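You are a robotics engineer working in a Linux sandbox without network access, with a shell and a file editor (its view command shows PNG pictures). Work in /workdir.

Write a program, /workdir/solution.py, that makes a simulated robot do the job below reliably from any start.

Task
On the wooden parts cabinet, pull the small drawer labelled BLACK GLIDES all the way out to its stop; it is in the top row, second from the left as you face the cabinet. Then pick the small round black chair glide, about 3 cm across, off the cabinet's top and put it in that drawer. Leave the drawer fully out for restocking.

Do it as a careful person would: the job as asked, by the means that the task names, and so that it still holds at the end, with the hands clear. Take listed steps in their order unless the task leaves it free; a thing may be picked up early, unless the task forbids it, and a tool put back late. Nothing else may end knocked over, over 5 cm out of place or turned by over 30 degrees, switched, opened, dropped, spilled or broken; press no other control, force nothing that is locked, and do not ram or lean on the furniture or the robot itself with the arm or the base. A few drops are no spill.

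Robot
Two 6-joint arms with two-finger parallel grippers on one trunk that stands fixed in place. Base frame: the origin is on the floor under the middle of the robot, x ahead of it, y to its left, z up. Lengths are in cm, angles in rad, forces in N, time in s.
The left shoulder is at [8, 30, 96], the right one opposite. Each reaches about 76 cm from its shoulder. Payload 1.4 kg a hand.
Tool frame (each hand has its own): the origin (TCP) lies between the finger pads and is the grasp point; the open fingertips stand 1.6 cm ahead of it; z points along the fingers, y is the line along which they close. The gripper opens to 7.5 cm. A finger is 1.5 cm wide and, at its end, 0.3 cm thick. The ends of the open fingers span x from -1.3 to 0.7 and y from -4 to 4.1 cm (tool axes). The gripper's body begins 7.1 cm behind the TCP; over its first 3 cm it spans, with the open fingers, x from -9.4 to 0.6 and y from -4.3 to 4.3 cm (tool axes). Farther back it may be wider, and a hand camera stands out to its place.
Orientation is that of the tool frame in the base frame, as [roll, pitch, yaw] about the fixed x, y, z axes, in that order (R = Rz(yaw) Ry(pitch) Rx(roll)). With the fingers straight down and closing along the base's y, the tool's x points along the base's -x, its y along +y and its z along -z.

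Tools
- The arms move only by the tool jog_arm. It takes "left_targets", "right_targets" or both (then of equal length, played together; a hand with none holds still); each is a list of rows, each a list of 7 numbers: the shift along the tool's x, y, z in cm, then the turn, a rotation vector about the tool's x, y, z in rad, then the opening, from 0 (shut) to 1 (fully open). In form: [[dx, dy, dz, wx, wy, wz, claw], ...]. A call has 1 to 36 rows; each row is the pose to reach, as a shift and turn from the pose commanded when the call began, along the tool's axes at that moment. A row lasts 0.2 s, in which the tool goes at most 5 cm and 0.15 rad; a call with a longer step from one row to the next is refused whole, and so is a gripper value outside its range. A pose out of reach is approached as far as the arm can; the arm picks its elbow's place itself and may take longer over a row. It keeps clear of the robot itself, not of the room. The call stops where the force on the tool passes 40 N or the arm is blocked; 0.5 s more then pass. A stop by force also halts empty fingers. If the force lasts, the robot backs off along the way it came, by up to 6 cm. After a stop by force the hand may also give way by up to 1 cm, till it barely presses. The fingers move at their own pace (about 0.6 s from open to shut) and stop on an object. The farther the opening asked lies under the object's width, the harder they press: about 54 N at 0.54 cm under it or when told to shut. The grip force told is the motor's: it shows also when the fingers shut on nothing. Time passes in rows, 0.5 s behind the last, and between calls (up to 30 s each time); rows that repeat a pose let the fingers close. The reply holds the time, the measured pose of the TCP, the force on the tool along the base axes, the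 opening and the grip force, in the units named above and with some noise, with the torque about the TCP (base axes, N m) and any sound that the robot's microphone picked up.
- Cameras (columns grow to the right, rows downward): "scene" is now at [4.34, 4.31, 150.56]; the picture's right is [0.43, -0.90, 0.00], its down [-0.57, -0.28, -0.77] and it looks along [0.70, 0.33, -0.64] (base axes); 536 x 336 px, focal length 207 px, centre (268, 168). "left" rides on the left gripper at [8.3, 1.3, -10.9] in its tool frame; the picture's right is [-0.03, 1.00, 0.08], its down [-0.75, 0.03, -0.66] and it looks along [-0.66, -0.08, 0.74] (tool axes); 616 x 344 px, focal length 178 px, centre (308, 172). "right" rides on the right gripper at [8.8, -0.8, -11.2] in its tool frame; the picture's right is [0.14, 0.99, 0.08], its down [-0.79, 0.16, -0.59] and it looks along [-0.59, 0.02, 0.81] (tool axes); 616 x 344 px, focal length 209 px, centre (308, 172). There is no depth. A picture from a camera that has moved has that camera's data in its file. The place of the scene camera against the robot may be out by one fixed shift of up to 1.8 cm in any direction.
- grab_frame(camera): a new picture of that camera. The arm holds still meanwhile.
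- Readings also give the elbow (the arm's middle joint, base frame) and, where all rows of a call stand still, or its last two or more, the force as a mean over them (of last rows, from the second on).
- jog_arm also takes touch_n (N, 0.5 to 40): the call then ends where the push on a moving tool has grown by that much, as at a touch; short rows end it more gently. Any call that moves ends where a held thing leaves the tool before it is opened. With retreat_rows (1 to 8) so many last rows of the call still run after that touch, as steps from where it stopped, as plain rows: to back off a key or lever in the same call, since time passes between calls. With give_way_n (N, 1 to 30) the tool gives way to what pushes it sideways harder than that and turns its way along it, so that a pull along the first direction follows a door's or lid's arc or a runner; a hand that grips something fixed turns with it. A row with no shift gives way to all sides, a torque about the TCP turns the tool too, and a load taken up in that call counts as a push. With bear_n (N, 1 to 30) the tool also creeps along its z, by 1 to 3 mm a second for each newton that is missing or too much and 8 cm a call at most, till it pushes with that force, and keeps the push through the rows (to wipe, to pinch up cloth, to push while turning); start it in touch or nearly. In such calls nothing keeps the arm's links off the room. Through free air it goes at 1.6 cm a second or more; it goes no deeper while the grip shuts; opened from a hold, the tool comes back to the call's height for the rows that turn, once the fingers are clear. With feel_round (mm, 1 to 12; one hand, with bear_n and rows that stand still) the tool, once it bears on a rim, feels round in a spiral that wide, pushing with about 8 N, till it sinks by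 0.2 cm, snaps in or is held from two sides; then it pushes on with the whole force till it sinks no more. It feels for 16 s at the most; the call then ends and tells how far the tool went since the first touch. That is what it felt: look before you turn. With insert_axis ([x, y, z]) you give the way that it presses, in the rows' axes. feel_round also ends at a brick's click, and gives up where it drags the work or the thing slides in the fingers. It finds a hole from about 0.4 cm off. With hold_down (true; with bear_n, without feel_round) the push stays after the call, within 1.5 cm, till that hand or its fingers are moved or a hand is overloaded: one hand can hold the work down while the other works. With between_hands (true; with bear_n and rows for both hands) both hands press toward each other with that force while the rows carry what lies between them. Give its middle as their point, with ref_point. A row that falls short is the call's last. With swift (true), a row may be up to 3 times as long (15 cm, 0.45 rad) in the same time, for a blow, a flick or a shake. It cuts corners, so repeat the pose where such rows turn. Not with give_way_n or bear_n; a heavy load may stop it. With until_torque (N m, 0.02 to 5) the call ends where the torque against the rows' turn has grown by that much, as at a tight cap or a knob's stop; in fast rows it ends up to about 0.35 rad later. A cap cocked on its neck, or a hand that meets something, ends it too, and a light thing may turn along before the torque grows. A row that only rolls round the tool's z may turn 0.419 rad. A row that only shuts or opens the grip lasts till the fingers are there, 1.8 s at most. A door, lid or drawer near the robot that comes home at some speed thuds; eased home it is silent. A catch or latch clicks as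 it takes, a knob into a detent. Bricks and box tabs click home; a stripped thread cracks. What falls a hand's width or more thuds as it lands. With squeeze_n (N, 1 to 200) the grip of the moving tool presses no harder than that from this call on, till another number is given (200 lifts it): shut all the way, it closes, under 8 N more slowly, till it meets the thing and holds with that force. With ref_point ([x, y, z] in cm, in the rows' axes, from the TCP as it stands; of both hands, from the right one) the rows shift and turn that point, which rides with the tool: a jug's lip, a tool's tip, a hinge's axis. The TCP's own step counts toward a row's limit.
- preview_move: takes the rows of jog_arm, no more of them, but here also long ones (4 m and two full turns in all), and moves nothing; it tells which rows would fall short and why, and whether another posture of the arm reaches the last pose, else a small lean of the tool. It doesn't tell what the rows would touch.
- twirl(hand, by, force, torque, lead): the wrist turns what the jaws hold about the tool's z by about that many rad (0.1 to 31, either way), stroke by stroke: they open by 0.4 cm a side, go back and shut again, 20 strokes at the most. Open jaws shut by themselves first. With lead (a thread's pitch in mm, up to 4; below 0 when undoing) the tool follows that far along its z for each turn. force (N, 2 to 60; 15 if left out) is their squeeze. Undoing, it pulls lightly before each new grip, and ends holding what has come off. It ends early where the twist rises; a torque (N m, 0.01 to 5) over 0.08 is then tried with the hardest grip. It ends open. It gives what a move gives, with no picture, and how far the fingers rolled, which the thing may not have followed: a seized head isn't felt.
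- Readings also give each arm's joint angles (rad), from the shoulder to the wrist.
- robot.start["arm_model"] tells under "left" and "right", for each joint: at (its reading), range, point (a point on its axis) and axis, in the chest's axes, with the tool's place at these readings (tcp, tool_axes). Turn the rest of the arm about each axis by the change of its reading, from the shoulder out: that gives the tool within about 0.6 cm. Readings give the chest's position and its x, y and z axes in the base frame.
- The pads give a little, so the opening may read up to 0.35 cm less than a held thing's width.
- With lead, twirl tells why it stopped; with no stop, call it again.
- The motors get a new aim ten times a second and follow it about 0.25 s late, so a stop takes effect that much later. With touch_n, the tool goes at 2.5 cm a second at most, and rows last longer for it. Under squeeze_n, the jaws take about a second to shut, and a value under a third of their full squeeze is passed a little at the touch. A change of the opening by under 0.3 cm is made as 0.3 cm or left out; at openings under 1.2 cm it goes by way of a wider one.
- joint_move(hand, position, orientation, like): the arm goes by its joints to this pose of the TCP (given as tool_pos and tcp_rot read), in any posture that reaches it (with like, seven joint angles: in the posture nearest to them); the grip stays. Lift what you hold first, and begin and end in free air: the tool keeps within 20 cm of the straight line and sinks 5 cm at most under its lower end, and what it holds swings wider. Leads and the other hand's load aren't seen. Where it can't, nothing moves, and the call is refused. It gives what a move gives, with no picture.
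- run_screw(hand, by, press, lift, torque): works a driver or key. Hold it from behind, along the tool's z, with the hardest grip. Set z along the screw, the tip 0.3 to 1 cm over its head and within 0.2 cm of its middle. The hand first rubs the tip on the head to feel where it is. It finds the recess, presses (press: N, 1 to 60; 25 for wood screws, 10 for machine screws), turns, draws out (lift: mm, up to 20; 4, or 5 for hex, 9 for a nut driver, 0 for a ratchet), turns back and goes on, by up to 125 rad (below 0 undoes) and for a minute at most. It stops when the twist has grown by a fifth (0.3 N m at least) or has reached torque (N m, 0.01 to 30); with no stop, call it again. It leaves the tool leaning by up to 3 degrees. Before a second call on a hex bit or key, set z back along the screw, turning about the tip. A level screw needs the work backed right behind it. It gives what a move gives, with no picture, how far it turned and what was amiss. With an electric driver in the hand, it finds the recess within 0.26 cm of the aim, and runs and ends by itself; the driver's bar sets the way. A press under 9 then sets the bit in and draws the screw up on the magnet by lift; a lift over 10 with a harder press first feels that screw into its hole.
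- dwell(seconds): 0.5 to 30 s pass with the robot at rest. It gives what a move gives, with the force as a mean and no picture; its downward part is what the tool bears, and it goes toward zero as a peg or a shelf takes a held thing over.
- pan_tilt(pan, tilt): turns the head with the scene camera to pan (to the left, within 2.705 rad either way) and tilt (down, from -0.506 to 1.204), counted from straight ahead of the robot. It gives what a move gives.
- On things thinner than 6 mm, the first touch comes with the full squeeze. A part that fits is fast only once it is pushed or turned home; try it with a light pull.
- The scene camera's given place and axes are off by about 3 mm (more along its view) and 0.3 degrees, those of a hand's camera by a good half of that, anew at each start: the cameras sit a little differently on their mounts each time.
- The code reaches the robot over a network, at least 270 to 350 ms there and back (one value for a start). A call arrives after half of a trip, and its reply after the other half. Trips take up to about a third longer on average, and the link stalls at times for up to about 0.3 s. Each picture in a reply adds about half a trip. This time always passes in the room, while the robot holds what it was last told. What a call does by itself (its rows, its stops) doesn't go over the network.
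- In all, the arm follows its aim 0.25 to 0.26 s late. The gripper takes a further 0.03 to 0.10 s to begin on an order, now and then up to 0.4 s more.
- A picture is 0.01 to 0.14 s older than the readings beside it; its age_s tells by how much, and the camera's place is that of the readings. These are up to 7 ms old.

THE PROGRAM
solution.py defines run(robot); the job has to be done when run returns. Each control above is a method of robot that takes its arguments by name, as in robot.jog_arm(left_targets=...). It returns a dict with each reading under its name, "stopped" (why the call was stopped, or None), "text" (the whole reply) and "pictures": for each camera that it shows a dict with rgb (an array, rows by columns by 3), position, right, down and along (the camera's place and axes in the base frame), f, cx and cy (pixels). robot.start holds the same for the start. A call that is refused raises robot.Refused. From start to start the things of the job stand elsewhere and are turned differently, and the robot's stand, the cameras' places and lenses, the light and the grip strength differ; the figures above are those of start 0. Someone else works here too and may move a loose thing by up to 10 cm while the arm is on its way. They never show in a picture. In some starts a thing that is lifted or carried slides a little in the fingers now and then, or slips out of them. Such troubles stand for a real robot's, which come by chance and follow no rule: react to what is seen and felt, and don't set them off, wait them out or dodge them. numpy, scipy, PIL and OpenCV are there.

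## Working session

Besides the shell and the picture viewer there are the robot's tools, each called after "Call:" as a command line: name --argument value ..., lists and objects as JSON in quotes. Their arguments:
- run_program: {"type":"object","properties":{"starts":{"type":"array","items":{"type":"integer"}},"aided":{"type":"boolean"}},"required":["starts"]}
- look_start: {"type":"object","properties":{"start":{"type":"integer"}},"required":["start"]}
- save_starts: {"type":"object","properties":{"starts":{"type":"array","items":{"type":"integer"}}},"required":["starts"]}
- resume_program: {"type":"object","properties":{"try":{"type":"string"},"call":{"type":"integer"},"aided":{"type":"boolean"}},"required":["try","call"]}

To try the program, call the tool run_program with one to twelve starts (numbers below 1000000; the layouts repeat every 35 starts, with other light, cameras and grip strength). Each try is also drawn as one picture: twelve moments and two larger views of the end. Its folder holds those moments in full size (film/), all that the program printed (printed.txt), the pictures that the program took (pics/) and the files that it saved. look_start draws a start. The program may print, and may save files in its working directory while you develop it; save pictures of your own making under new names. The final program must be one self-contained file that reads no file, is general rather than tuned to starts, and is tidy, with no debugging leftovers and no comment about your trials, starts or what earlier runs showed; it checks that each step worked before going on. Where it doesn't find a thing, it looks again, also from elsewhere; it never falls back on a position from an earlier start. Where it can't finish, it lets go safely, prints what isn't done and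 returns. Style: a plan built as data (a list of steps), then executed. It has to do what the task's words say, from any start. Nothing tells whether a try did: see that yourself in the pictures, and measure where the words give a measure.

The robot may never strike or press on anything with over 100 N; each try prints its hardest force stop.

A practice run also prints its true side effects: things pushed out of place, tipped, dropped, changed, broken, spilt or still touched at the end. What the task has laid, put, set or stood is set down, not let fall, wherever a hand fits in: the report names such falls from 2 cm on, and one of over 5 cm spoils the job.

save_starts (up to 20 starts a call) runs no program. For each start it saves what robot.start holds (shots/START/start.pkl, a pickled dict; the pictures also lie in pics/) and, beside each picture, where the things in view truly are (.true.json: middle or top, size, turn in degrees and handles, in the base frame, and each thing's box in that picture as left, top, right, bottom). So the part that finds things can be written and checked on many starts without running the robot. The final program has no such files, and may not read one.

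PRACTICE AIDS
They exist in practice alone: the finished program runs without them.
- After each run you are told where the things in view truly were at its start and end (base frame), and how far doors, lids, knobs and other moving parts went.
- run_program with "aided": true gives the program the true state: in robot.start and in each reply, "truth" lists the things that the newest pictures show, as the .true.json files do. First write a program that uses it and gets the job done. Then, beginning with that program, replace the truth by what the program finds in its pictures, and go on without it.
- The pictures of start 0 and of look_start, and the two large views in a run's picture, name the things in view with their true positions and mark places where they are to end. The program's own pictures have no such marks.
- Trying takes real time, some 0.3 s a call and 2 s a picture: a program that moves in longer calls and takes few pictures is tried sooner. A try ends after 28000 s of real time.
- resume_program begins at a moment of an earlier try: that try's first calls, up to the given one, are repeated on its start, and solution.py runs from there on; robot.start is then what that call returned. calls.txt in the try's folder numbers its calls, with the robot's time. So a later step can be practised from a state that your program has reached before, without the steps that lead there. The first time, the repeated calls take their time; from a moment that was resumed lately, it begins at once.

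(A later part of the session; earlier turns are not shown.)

View /workdir/pics/m0.png

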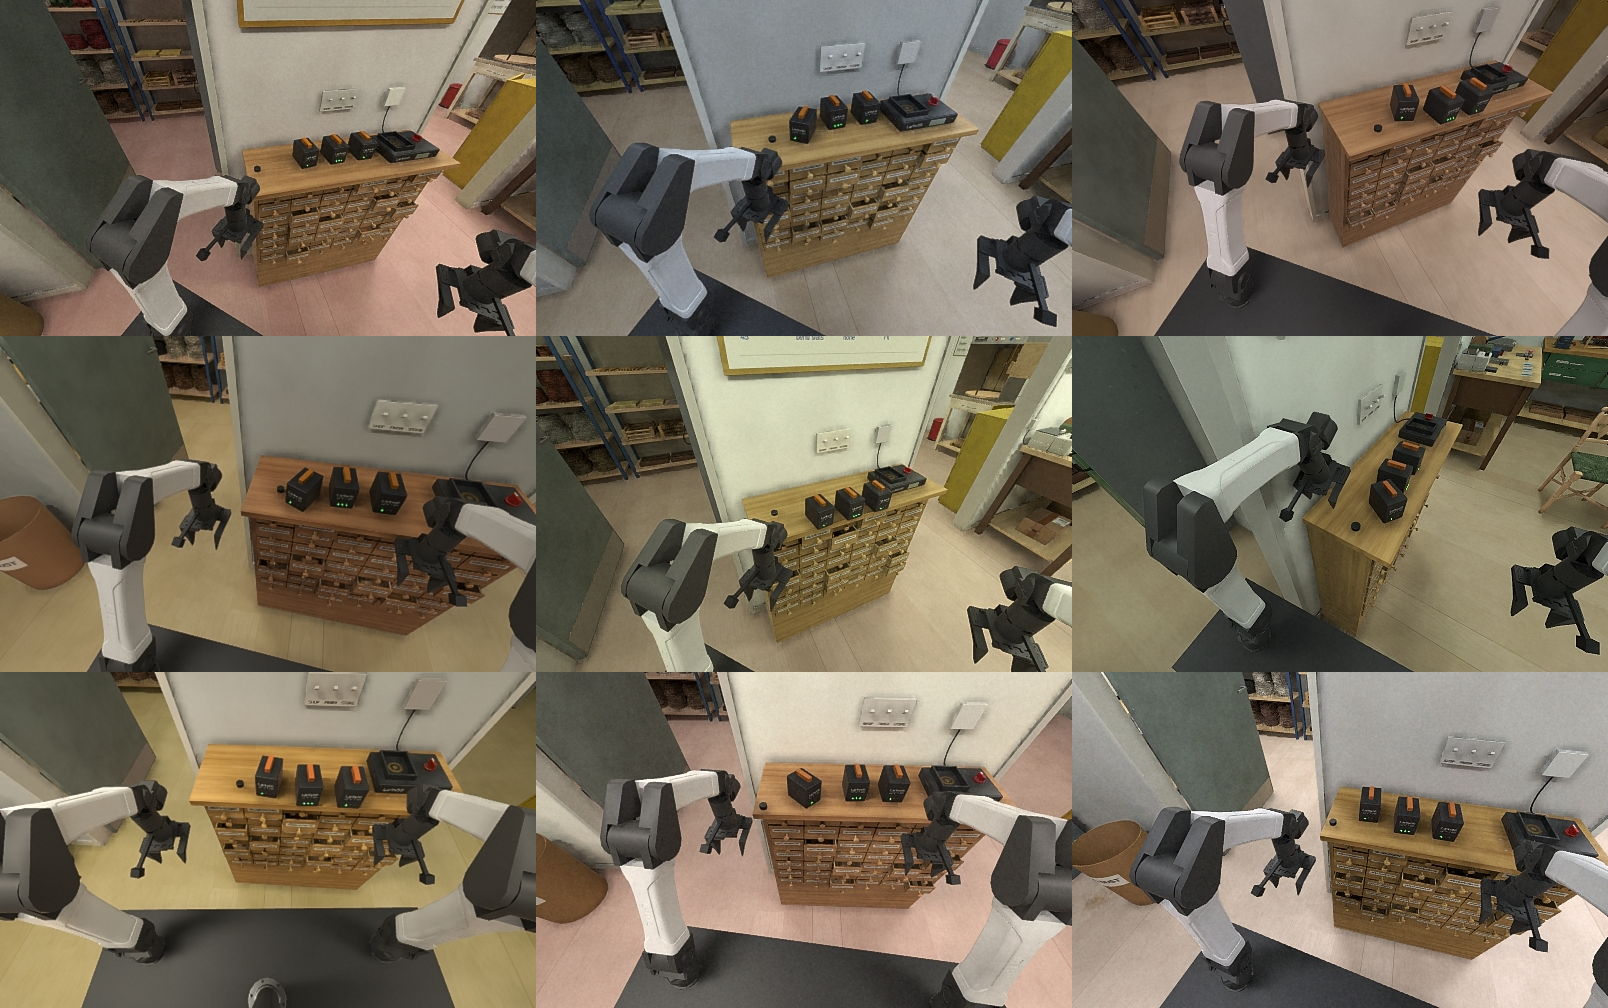

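View /workdir/pics/m9.png

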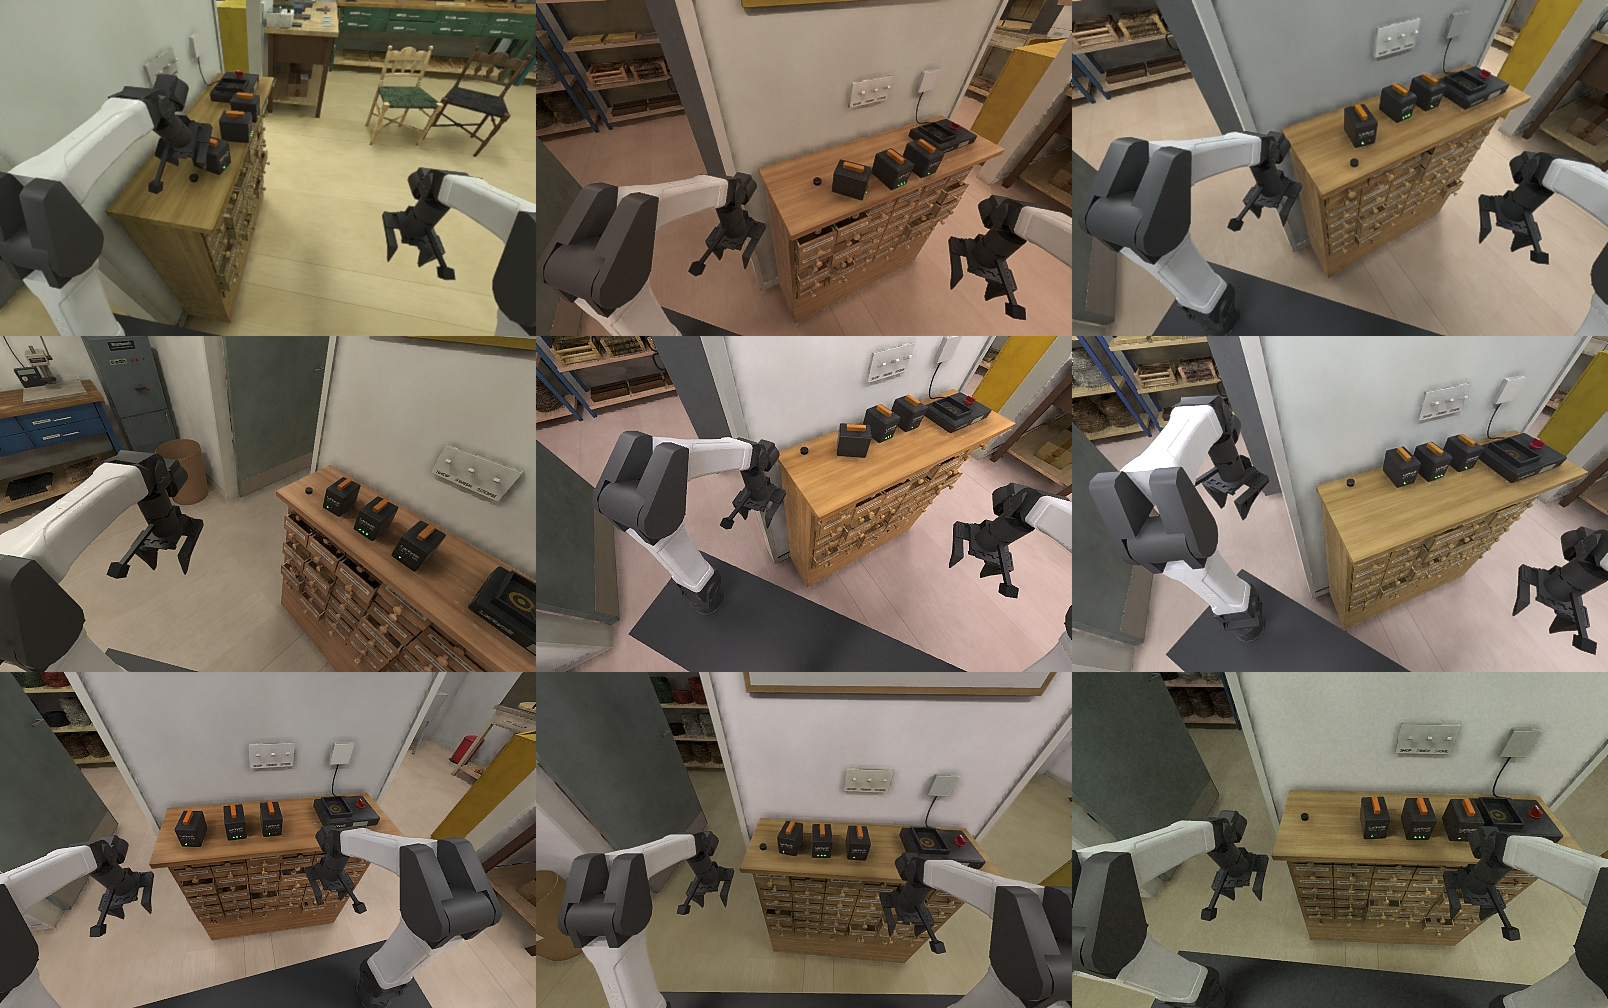

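View /workdir/pics/m18.png

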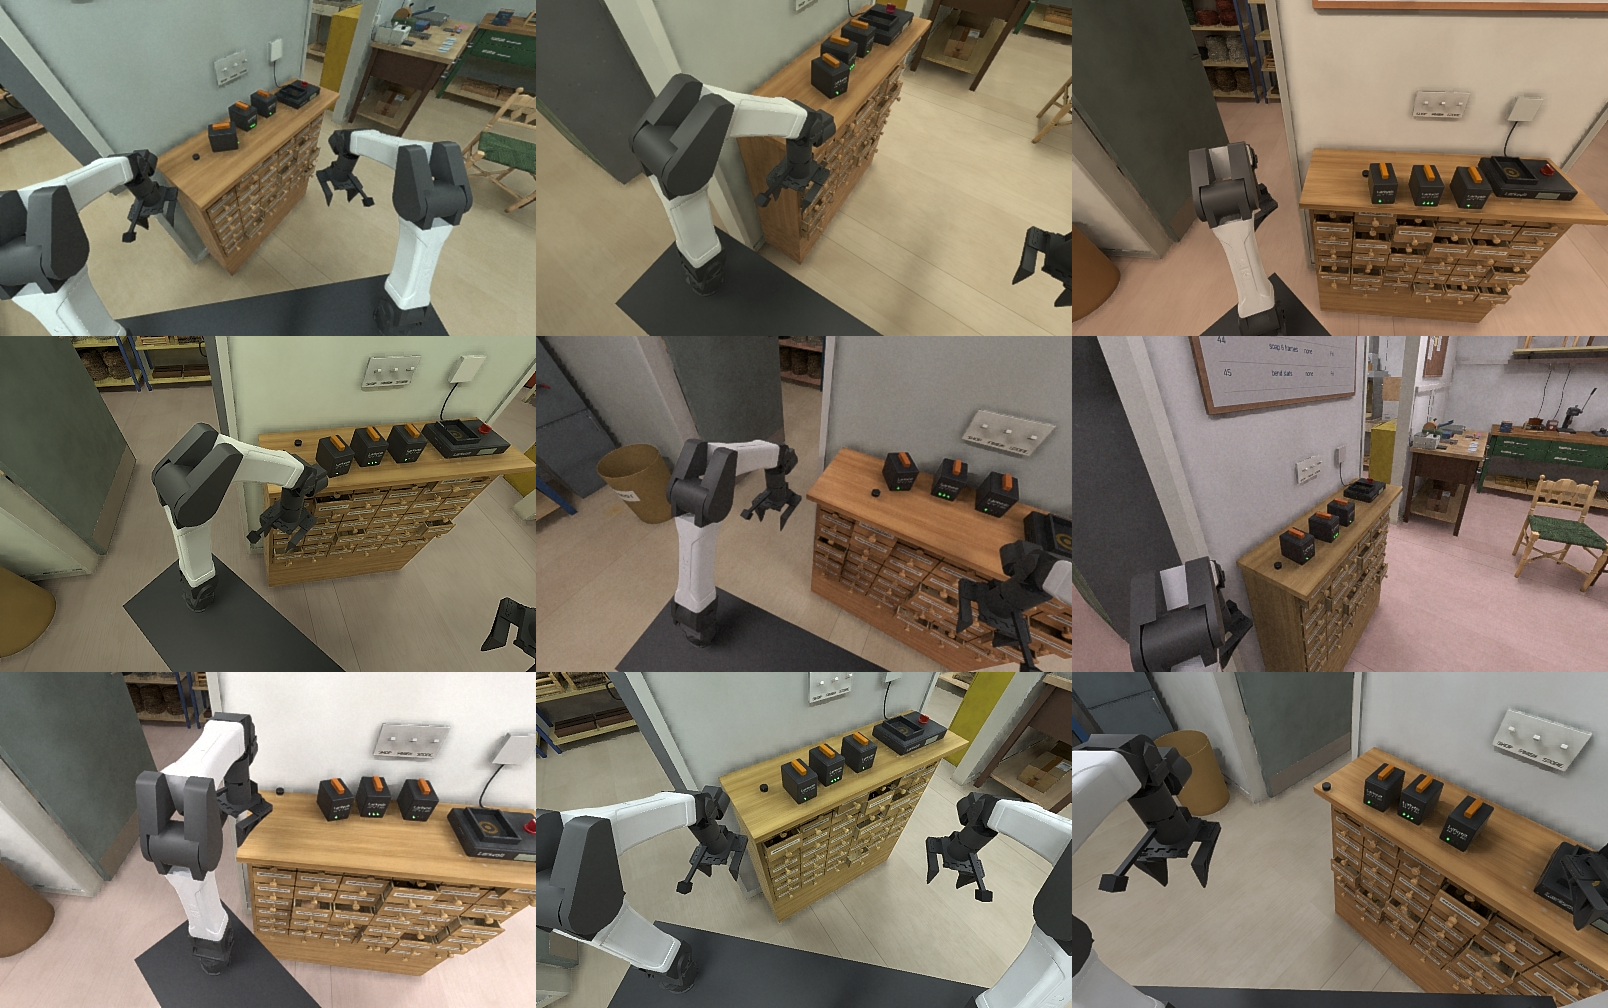

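View /workdir/pics/m27.png

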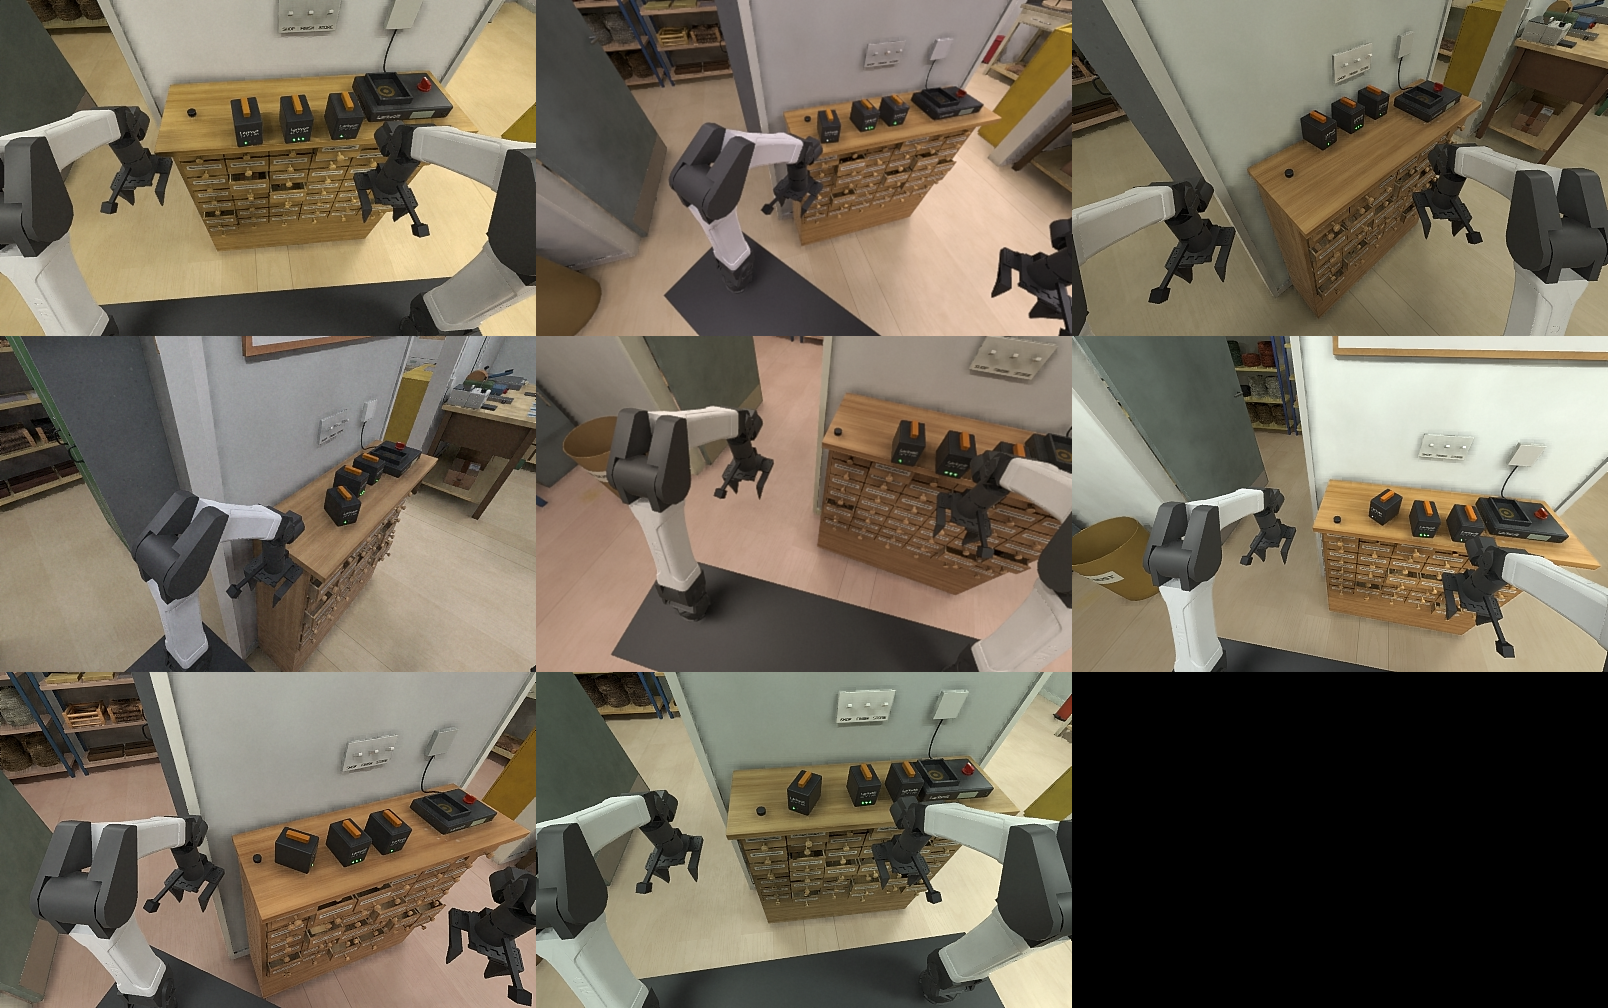

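```bash
cd /workdir; python3 -c "
from PIL import Image
a=Image.open('shots/24/pics/000_scene.png').crop((200,80,536,320)).resize((1344,960),Image.LANCZOS); a.save('pics/a.png')
W=Image.new('RGB',(616*2,344*3))
for i,(s,c) in enumerate([(3,'right'),(7,'right'),(9,'left'),(17,'right'),(26,'right'),(33,'right')]):
    W.paste(Image.open(f'shots/{s}/pics/000_{c}.png').rotate(180),((i%2)*616,(i//2)*344))
W.save('pics/b.png')
import json
for s in (17,9):
  th={}
  for c in ['scene','left','right']:
    for t in json.load(open(f'shots/{s}/pics/000_{c}.true.json'))['things']: th[t['name']]=t
  for t in th.values(): print(t)
"
```

```text
{'name': 'black glides drawer', 'centre': [57.6, 1.2, 87.0], 'handles': [[45.2, 0.6, 86.8]], 'moves': 'slides', 'axis': [-1.0, -0.05, 0.0], 'now': 0.0, 'shut_open': [0.0, 16.4], 'box': [479, 267, 616, 325]}
{'name': 'felt glide', 'centre': [56.3, 17.5, 95.9], 'size': [2.5, 2.5, 1.7], 'yaw': 89.0, 'tilt': 0, 'foot_top_z': [95.1, 96.7]}
{'name': 'speaker battery', 'centre': [55.0, -17.3, 100.1], 'size': [7.0, 10.0, 10.1], 'yaw': -84.0, 'tilt': 0, 'foot_top_z': [95.1, 105.2]}
{'name': 'grey glides drawer', 'centre': [59.0, -26.7, 87.0], 'handles': [[46.7, -27.4, 86.8]], 'moves': 'slides', 'axis': [-1.0, -0.05, 0.0], 'now': 0.0, 'shut_open': [0.0, 16.4], 'box': [326, 270, 380, 287]}
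{'name': 'beech keys forty drawer', 'centre': [56.8, -40.9, 78.5], 'handles': [[44.5, -41.5, 78.3]], 'moves': 'slides', 'axis': [-1.0, -0.05, 0.0], 'now': 2.92, 'shut_open': [0.0, 16.4], 'box': [171, 211, 282, 262]}
{'name': 'beech plugs sixteen drawer', 'centre': [59.0, -26.7, 78.5], 'handles': [[46.7, -27.4, 78.3]], 'moves': 'slides', 'axis': [-1.0, -0.05, 0.0], 'now': 0.0, 'shut_open': [0.0, 16.4], 'box': [279, 219, 374, 269]}
{'name': 'white glides drawer', 'centre': [56.8, 15.2, 87.0], 'handles': [[44.5, 14.6, 86.8]], 'moves': 'slides', 'axis': [-1.0, -0.05, 0.0], 'now': 0.0, 'shut_open': [0.0, 16.4], 'box': [578, 267, 616, 301]}
{'name': 'beige glides drawer', 'centre': [59.7, -40.7, 87.0], 'handles': [[47.4, -41.3, 86.8]], 'moves': 'slides', 'axis': [-1.0, -0.05, 0.0], 'now': 0.0, 'shut_open': [0.0, 16.4], 'box': [142, 283, 218, 332]}
{'name': 'beech plugs ten drawer', 'centre': [56.8, 15.2, 78.5], 'handles': [[44.5, 14.6, 78.3]], 'moves': 'slides', 'axis': [-1.0, -0.05, 0.0], 'now': 0.0, 'shut_open': [0.0, 16.4], 'box': [522, 217, 616, 266]}
{'name': 'brown glides drawer', 'centre': [58.3, -12.7, 87.0], 'handles': [[45.9, -13.4, 86.8]], 'moves': 'slides', 'axis': [-1.0, -0.05, 0.0], 'now': 0.0, 'shut_open': [0.0, 16.4], 'box': [379, 269, 519, 326]}
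{'name': 'beech knobs twenty-five drawer', 'centre': [59.0, -26.7, 70.0], 'handles': [[46.7, -27.4, 69.8]], 'moves': 'slides', 'axis': [-1.0, -0.05, 0.0], 'now': 0.0, 'shut_open': [0.0, 16.4], 'box': [284, 186, 360, 223]}
{'name': 'beech plugs fourteen drawer', 'centre': [58.3, -12.7, 78.5], 'handles': [[45.9, -13.4, 78.3]], 'moves': 'slides', 'axis': [-1.0, -0.05, 0.0], 'now': 0.0, 'shut_open': [0.0, 16.4], 'box': [364, 223, 378, 269]}
{'name': 'battery charger', 'centre': [59.5, -46.7, 98.1], 'size': [22.3, 16.2, 6.1], 'yaw': -87.0, 'tilt': 0, 'foot_top_z': [95.1, 101.1]}
{'name': 'beech knobs thirty drawer', 'centre': [59.7, -40.7, 70.0], 'handles': [[47.4, -41.3, 69.8]], 'moves': 'slides', 'axis': [-1.0, -0.05, 0.0], 'now': 0.0, 'shut_open': [0.0, 16.4], 'box': [209, 192, 286, 224]}
{'name': 'beech keys sixty drawer', 'centre': [56.8, 15.2, 70.0], 'handles': [[44.5, 14.6, 69.8]], 'moves': 'slides', 'axis': [-1.0, -0.05, 0.0], 'now': 0.0, 'shut_open': [0.0, 16.4], 'box': [485, 185, 590, 222]}
{'name': 'black glides drawer', 'centre': [59.4, 34.6, 88.3], 'handles': [[59.2, 22.2, 88.2]], 'moves': 'slides', 'axis': [-0.02, -1.0, 0.0], 'now': 0.0, 'shut_open': [0.0, 16.4], 'box': [524, 235, 616, 308]}
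{'name': 'felt glide', 'centre': [50.4, 30.4, 97.3], 'size': [2.6, 2.6, 1.6], 'yaw': -169.0, 'tilt': 0, 'foot_top_z': [96.5, 98.1]}
{'name': 'speaker battery', 'centre': [86.2, 23.2, 101.5], 'size': [7.0, 10.0, 10.1], 'yaw': -1.0, 'tilt': 0, 'foot_top_z': [96.5, 106.6], 'box': [469, 341, 504, 344]}
{'name': 'white glides drawer', 'centre': [45.4, 34.8, 88.3], 'handles': [[45.2, 22.5, 88.2]], 'moves': 'slides', 'axis': [-0.02, -1.0, 0.0], 'now': 0.0, 'shut_open': [0.0, 16.4], 'box': [603, 228, 616, 243]}
{'name': 'beech plugs ten drawer', 'centre': [45.4, 34.8, 79.8], 'handles': [[45.2, 22.5, 79.7]], 'moves': 'slides', 'axis': [-0.02, -1.0, 0.0], 'now': 0.0, 'shut_open': [0.0, 16.4], 'box': [551, 155, 616, 228]}
{'name': 'beech plugs twelve drawer', 'centre': [59.4, 34.6, 79.8], 'handles': [[59.2, 22.2, 79.7]], 'moves': 'slides', 'axis': [-0.02, -1.0, 0.0], 'now': 0.0, 'shut_open': [0.0, 16.4], 'box': [493, 197, 609, 261]}
{'name': 'brown glides drawer', 'centre': [73.4, 34.4, 88.3], 'handles': [[73.2, 22.0, 88.2]], 'moves': 'slides', 'axis': [-0.02, -1.0, 0.0], 'now': 0.0, 'shut_open': [0.0, 16.4], 'box': [475, 267, 562, 322]}
{'name': 'beech keys sixty drawer', 'centre': [45.4, 34.8, 71.3], 'handles': [[45.2, 22.5, 71.2]], 'moves': 'slides', 'axis': [-0.02, -1.0, 0.0], 'now': 0.0, 'shut_open': [0.0, 16.4], 'box': [514, 116, 616, 192]}
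{'name': 'beech keys seventy drawer', 'centre': [59.3, 31.5, 71.3], 'handles': [[59.1, 19.1, 71.2]], 'moves': 'slides', 'axis': [-0.02, -1.0, 0.0], 'now': 3.09, 'shut_open': [0.0, 16.4], 'box': [460, 169, 554, 227]}
{'name': 'beech plugs fourteen drawer', 'centre': [73.4, 34.4, 79.8], 'handles': [[73.2, 22.0, 79.7]], 'moves': 'slides', 'axis': [-0.02, -1.0, 0.0], 'now': 0.0, 'shut_open': [0.0, 16.4], 'box': [455, 232, 532, 282]}
{'name': 'sixty millimetre beech tenon key', 'centre': [49.2, 38.8, 69.8], 'size': [6.0, 1.8, 0.9], 'yaw': 114.0, 'tilt': 180, 'foot_top_z': [69.4, 70.3], 'box': [581, 163, 597, 171]}
{'name': 'seventy millimetre beech tenon key', 'centre': [61.9, 37.2, 69.8], 'size': [7.0, 1.8, 0.9], 'yaw': 85.0, 'tilt': 0, 'foot_top_z': [69.4, 70.3], 'box': [517, 198, 533, 205]}
{'name': 'beech knobs twenty drawer', 'centre': [73.3, 31.2, 71.3], 'handles': [[73.1, 18.8, 71.2]], 'moves': 'slides', 'axis': [-0.02, -1.0, 0.0], 'now': 3.2, 'shut_open': [0.0, 16.4], 'box': [430, 205, 497, 251]}
```

View /workdir/pics/a.png

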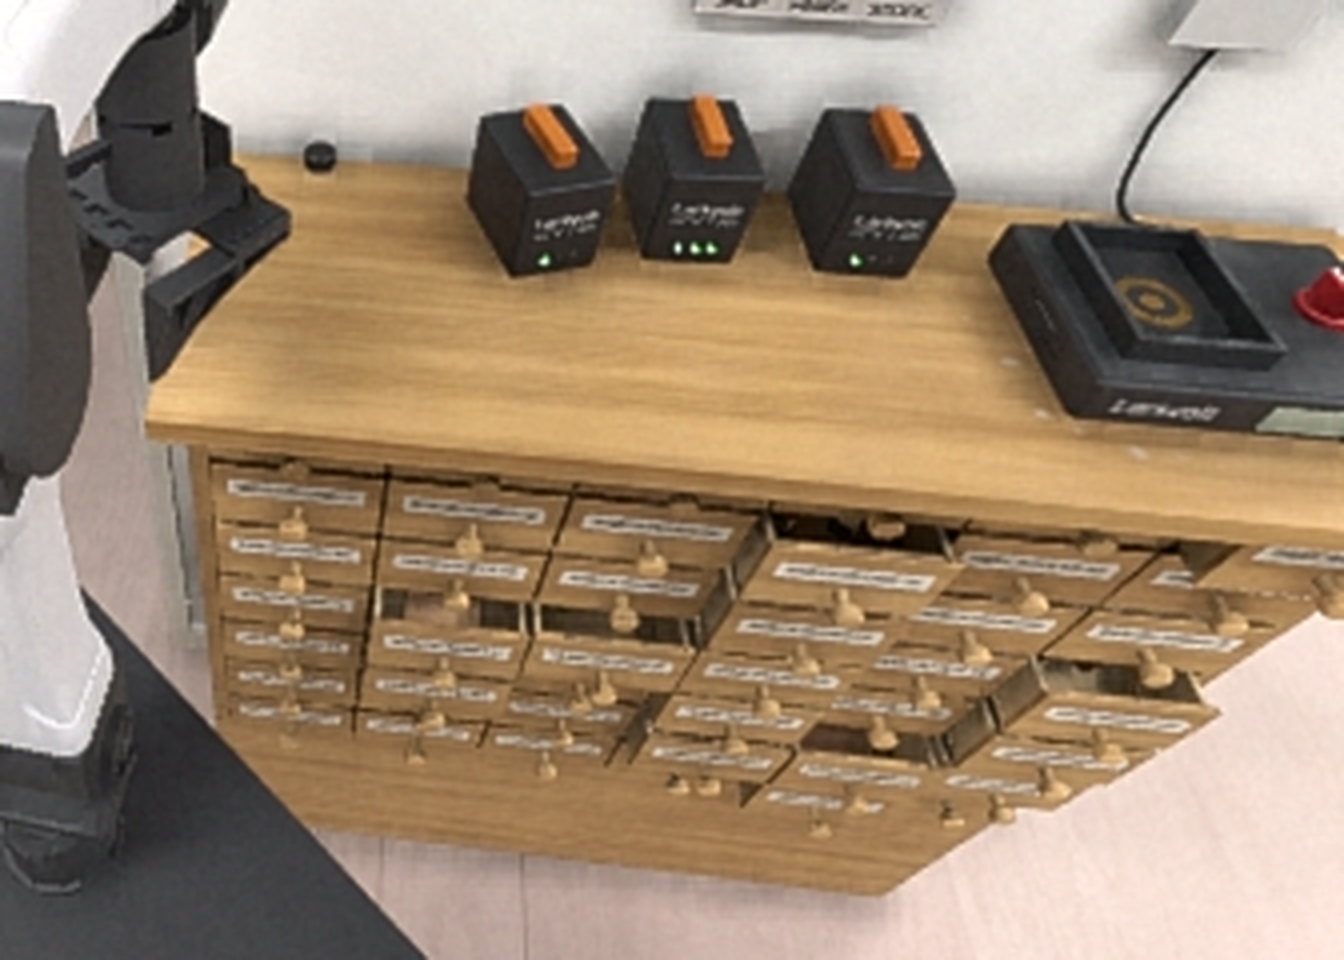

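View /workdir/pics/b.png

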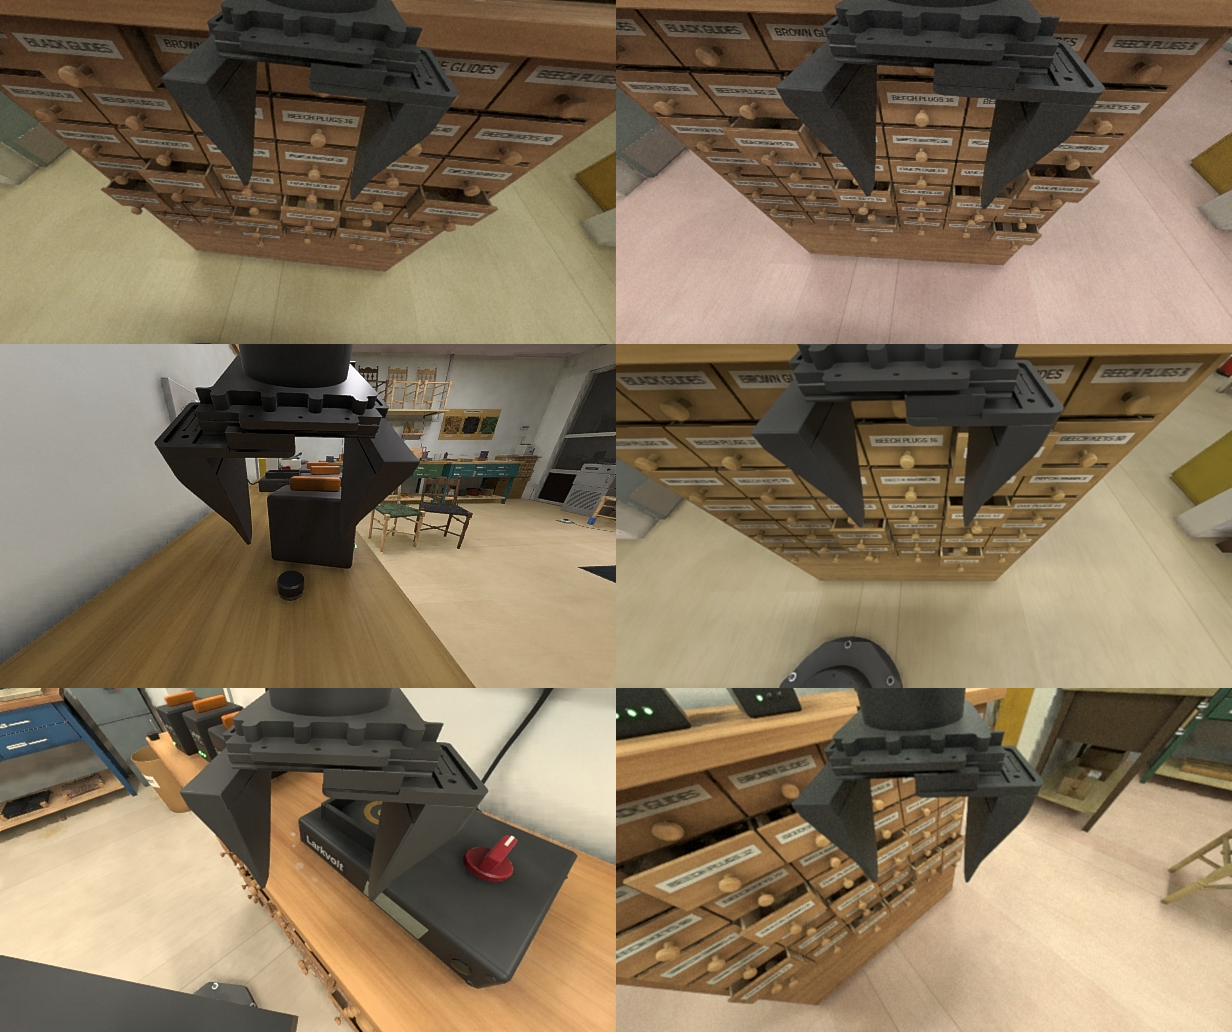

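```bash
cd /workdir; mkdir -p dev; cat > dev/common.py <<'E'
import pickle, json, os, numpy as np, cv2
from PIL import Image
def load(s):
    d=pickle.load(open(f'/workdir/shots/{s}/start.pkl','rb'))
    th={}
    for c in ['scene','left','right']:
        p=f'/workdir/shots/{s}/pics/000_{c}.true.json'
        if os.path.exists(p):
            for t in json.load(open(p))['things']: th[t['name']]=t
    return d,th
def true_frame(th):
    """4x4: cabinet -> base. origin: over the shut target knob at the height of the top; x right, y into, z up"""
    dr=th['black glides drawer']
    ax=np.array(dr['axis'],float); ax/=np.linalg.norm(ax)
    # better yaw from all drawers
    H=[];
    for t in th.values():
        if t.get('moves')=='slides' and abs(t['shut_open'][1]-16.4)<.1:
            H.append(np.array(t['handles'][0])-ax*t['now'])
    H=np.array(H); 
    if np.ptp(H[:,:2],axis=0).max()>20:
        c=H[:,:2]-H[:,:2].mean(0); n=np.linalg.svd(c)[2][1]; n*=np.sign(n@ax[:2]); ax=np.array([n[0],n[1],0])
    v=-ax; u=np.array([v[1],-v[0],0])
    o=np.array(dr['handles'][0])-ax*dr['now']+[0,0,8.27]
    T=np.eye(4); T[:3,0]=u; T[:3,1]=v; T[:3,3]=o
    return T
def proj(p,P):
    d=np.asarray(P)-p['position']
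    z=d@p['along']
    return np.stack([p['cx']+p['f']*(d@p['right'])/z,p['cy']+p['f']*(d@p['down'])/z],-1)
def rect(p,T,o,a,b,na,nb):
    i,j=np.meshgrid(np.arange(na),np.arange(nb))
    P=np.array(o)+i[...,None]*np.array(a)+j[...,None]*np.array(b)
    P=P@T[:3,:3].T+T[:3,3]
    uv=proj(p,P).astype(np.float32)-0.5
    return cv2.remap(p['rgb'],uv[...,0],uv[...,1],cv2.INTER_CUBIC)
E
cat > dev/r1.py <<'E'
from common import *
rows=[]
for s in range(35):
    d,th=load(s)
    if not th: continue
    T=true_frame(th); Ti=np.linalg.inv(T)
    loc=lambda p:(Ti@np.r_[p,1])[:3].round(1)
    print(s,[(n[:14],loc(t['centre']).tolist()) for n,t in th.items() if 'size' in t and t['centre'][2]>82], 'L',loc(d['left_tool_pos']),'R',loc(d['right_tool_pos']))
ims=[]
for s in [6,13,14,27,29,33,32,10]:
    d,th=load(s); T=true_frame(th)
    im=rect(d['pictures']['scene'],T,[-35,40,0],[1/7,0,0],[0,-1/7,0],115*7,50*7).copy()
    for x in range(-30,80,10): cv2.line(im,((x+35)*7,0),((x+35)*7,350),(0,255,255),1)
    for y in range(0,40,10): cv2.line(im,(0,(40-y)*7),(900,(40-y)*7),(0,255,255),1)
    ims.append(im)
Image.fromarray(np.vstack([np.hstack(ims[i:i+2]) for i in range(0,8,2)])).save('../pics/a.png')
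E
cd dev; python3 r1.py
```

```text
0 [('felt glide', [-19.6, 10.5, 0.8])] L [-33.  -17.7  -6.9] R [ 20.  -48.1  -7.1]
1 [('felt glide', [-10.3, 10.0, 0.8]), ('speaker batter', [1.1, 10.7, 5.0])] L [-21.2 -19.7  -7.9] R [ 31.5 -50.4  -7.9]
2 [('felt glide', [-10.3, 4.1, 0.7]), ('speaker batter', [14.0, 3.1, 5.0])] L [-40.8   0.2  -7.8] R [  4.6 -38.6  -8. ]
3 [('felt glide', [-13.2, 7.9, 0.8]), ('speaker batter', [-5.7, 5.7, 5.0]), ('battery charge', [47.8, 11.5, 3.0])] L [-33.4 -12.4  -6.9] R [ 26.9 -14.   -7. ]
4 [('felt glide', [-13.7, 10.8, 0.7]), ('speaker batter', [1.0, 0.8, 5.0])] L [-27.6 -18.9  -6.8] R [ 20.5 -56.2  -6.9]
5 [('felt glide', [-18.5, 10.6, 0.7]), ('speaker batter', [17.8, 9.0, 5.0])] L [-20.8  21.    8.8] R [-15.1 -38.4  -6.3]
6 [('felt glide', [-8.0, 4.4, 0.8]), ('speaker batter', [14.0, 1.3, 5.0]), ('battery charge', [47.9, 11.6, 3.0])] L [-27.3 -21.1  -7.7] R [ 39.9 -17.9  -7.8]
7 [('felt glide', [-20.6, -0.1, 0.8]), ('speaker batter', [10.6, 8.9, 5.0]), ('battery charge', [47.9, 11.7, 3.0])] L [-30.6 -13.7  -6.9] R [ 29.3 -19.5  -6.9]
8 [('felt glide', [-21.0, 3.6, 0.8]), ('speaker batter', [16.5, 8.9, 5.0]), ('battery charge', [48.2, 12.1, 2.8])] L [-29.5 -21.2  -6.2] R [ 31.1 -19.   -6.2]
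9 [('felt glide', [-8.9, 8.0, 0.8]), ('speaker batter', [27.0, 1.5, 5.0])] L [-10.1   7.3   7. ] R [-18.5 -52.2  -8. ]
10 [('felt glide', [-8.5, 11.4, 0.7]), ('speaker batter', [27.1, 3.4, 5.0])] L [-39.8   0.6  -6.4] R [ 11.5 -32.2  -6.4]
11 [('felt glide', [-11.3, 1.5, 0.8]), ('speaker batter', [-3.5, 11.1, 5.0])] L [-38.    1.8  -7.8] R [ 10.6 -34.3  -7.8]
12 [('felt glide', [-15.7, 5.9, 0.8]), ('battery charge', [48.2, 12.2, 2.9]), ('speaker batter', [22.0, 8.9, 5.0])] L [ -8.9 -47.    7.9] R [53.3 -2.1  8.1]
13 [('felt glide', [-14.9, 22.0, 0.8]), ('speaker batter', [-0.1, 15.2, 5.1])] L [-39.3   8.3  -5.9] R [  5.  -33.2  -5.9]
14 [('felt glide', [-13.3, 22.7, 0.8])] L [-48.3  19.2   7.3] R [ 11.8 -30.   -7.6]
15 [('speaker batter', [17.5, 8.9, 5.1]), ('battery charge', [48.1, 12.1, 2.9])] L [-27.5 -15.7  -7. ] R [ 32.8 -19.3  -7.6]
16 [('felt glide', [-17.8, 7.4, 0.8]), ('speaker batter', [-7.2, 9.4, 5.0]), ('battery charge', [47.6, 11.4, 3.2])] L [-30.8 -13.6  -6.3] R [ 29.7 -18.2  -6.3]
17 [('felt glide', [-16.3, 12.0, 0.8]), ('speaker batter', [18.4, 8.9, 5.0]), ('battery charge', [48.0, 11.8, 3.0])] L [-30.1 -13.3  -5.7] R [ 30.  -16.1  -6.6]
19 [('speaker batter', [2.8, 8.4, 5.1])] L [-34.   -3.4  -7.5] R [-21.7 -57.3  -7.7]
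20 [('felt glide', [-3.5, 11.4, 0.7])] L [-41.7  -5.8  -7.7] R [ 43.1 -47.2  -7.9]
21 [('felt glide', [-10.5, 18.5, 0.8]), ('speaker batter', [10.2, 8.8, 5.1])] L [-23.4 -16.2  -6.3] R [ 20.1 -50.7  -6.3]
22 [('felt glide', [-4.5, 7.6, 0.8]), ('battery charge', [47.6, 11.4, 3.1])] L [-30.5 -14.5  -6.5] R [ 29.8 -17.5  -6.6]
23 [('felt glide', [-19.2, 12.1, 0.8]), ('speaker batter', [-11.0, 10.2, 5.0])] L [-46.1  10.6  -7.8] R [-28.3 -74.7  -7.8]
24 [('felt glide', [-14.6, 25.7, 0.8]), ('speaker batter', [2.4, 18.9, 5.0])] L [-25.8  -2.3   8.2] R [ 43.1 -38.7  -6.8]
25 [('felt glide', [-13.3, 13.0, 0.8]), ('speaker batter', [-4.1, 6.4, 5.0])] L [-35.7  -5.3  -6.2] R [ 15.6 -37.9  -7. ]
26 [('felt glide', [-20.1, -1.2, 0.8]), ('battery charge', [48.0, 11.9, 3.0]), ('speaker batter', [18.0, 8.9, 5.0])] L [-14.4 -45.8   7.6] R [47.6 -0.7  7.8]
27 [('felt glide', [-15.1, 10.8, 0.7]), ('speaker batter', [1.0, 1.7, 5.0]), ('battery charge', [47.5, 11.2, 3.2])] L [-26.8 -13.1  -7.9] R [ 33.  -23.1  -8. ]
28 [('felt glide', [-15.3, 17.5, 0.8]), ('speaker batter', [-10.5, 6.1, 5.0])] L [-31.2 -18.8  -6.2] R [ 14.6 -58.9  -6.5]
29 [('felt glide', [-15.9, 15.7, 0.8])] L [-46.7   7.6  -7.4] R [  5.6 -23.5  -7.5]
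30 [('felt glide', [-15.1, 22.3, 0.9]), ('speaker batter', [-0.2, 7.8, 5.1])] L [-36.2   7.8  -6. ] R [-21.  -50.8  -6. ]
31 [('felt glide', [-20.4, 2.3, 0.8]), ('speaker batter', [0.9, 0.7, 5.0])] L [-40.3 -25.6  -6.9] R [ 19.1 -19.2  -7.4]
32 [('felt glide', [-15.7, 1.2, 0.8]), ('speaker batter', [1.0, 7.4, 5.0])] L [-35.3 -14.4  -6.2] R [ 24.3 -23.   -6.3]
33 [('felt glide', [-19.5, 14.5, 0.7]), ('speaker batter', [5.1, 8.8, 5.0])] L [-39.7  11.3  -6.4] R [ 17.6 -26.5  -6.4]
34 [('felt glide', [-13.9, 4.4, 0.8]), ('speaker batter', [-0.2, 7.4, 5.0])] L [-37.2 -12.   -6.7] R [ 22.6 -20.1  -6.8]
```

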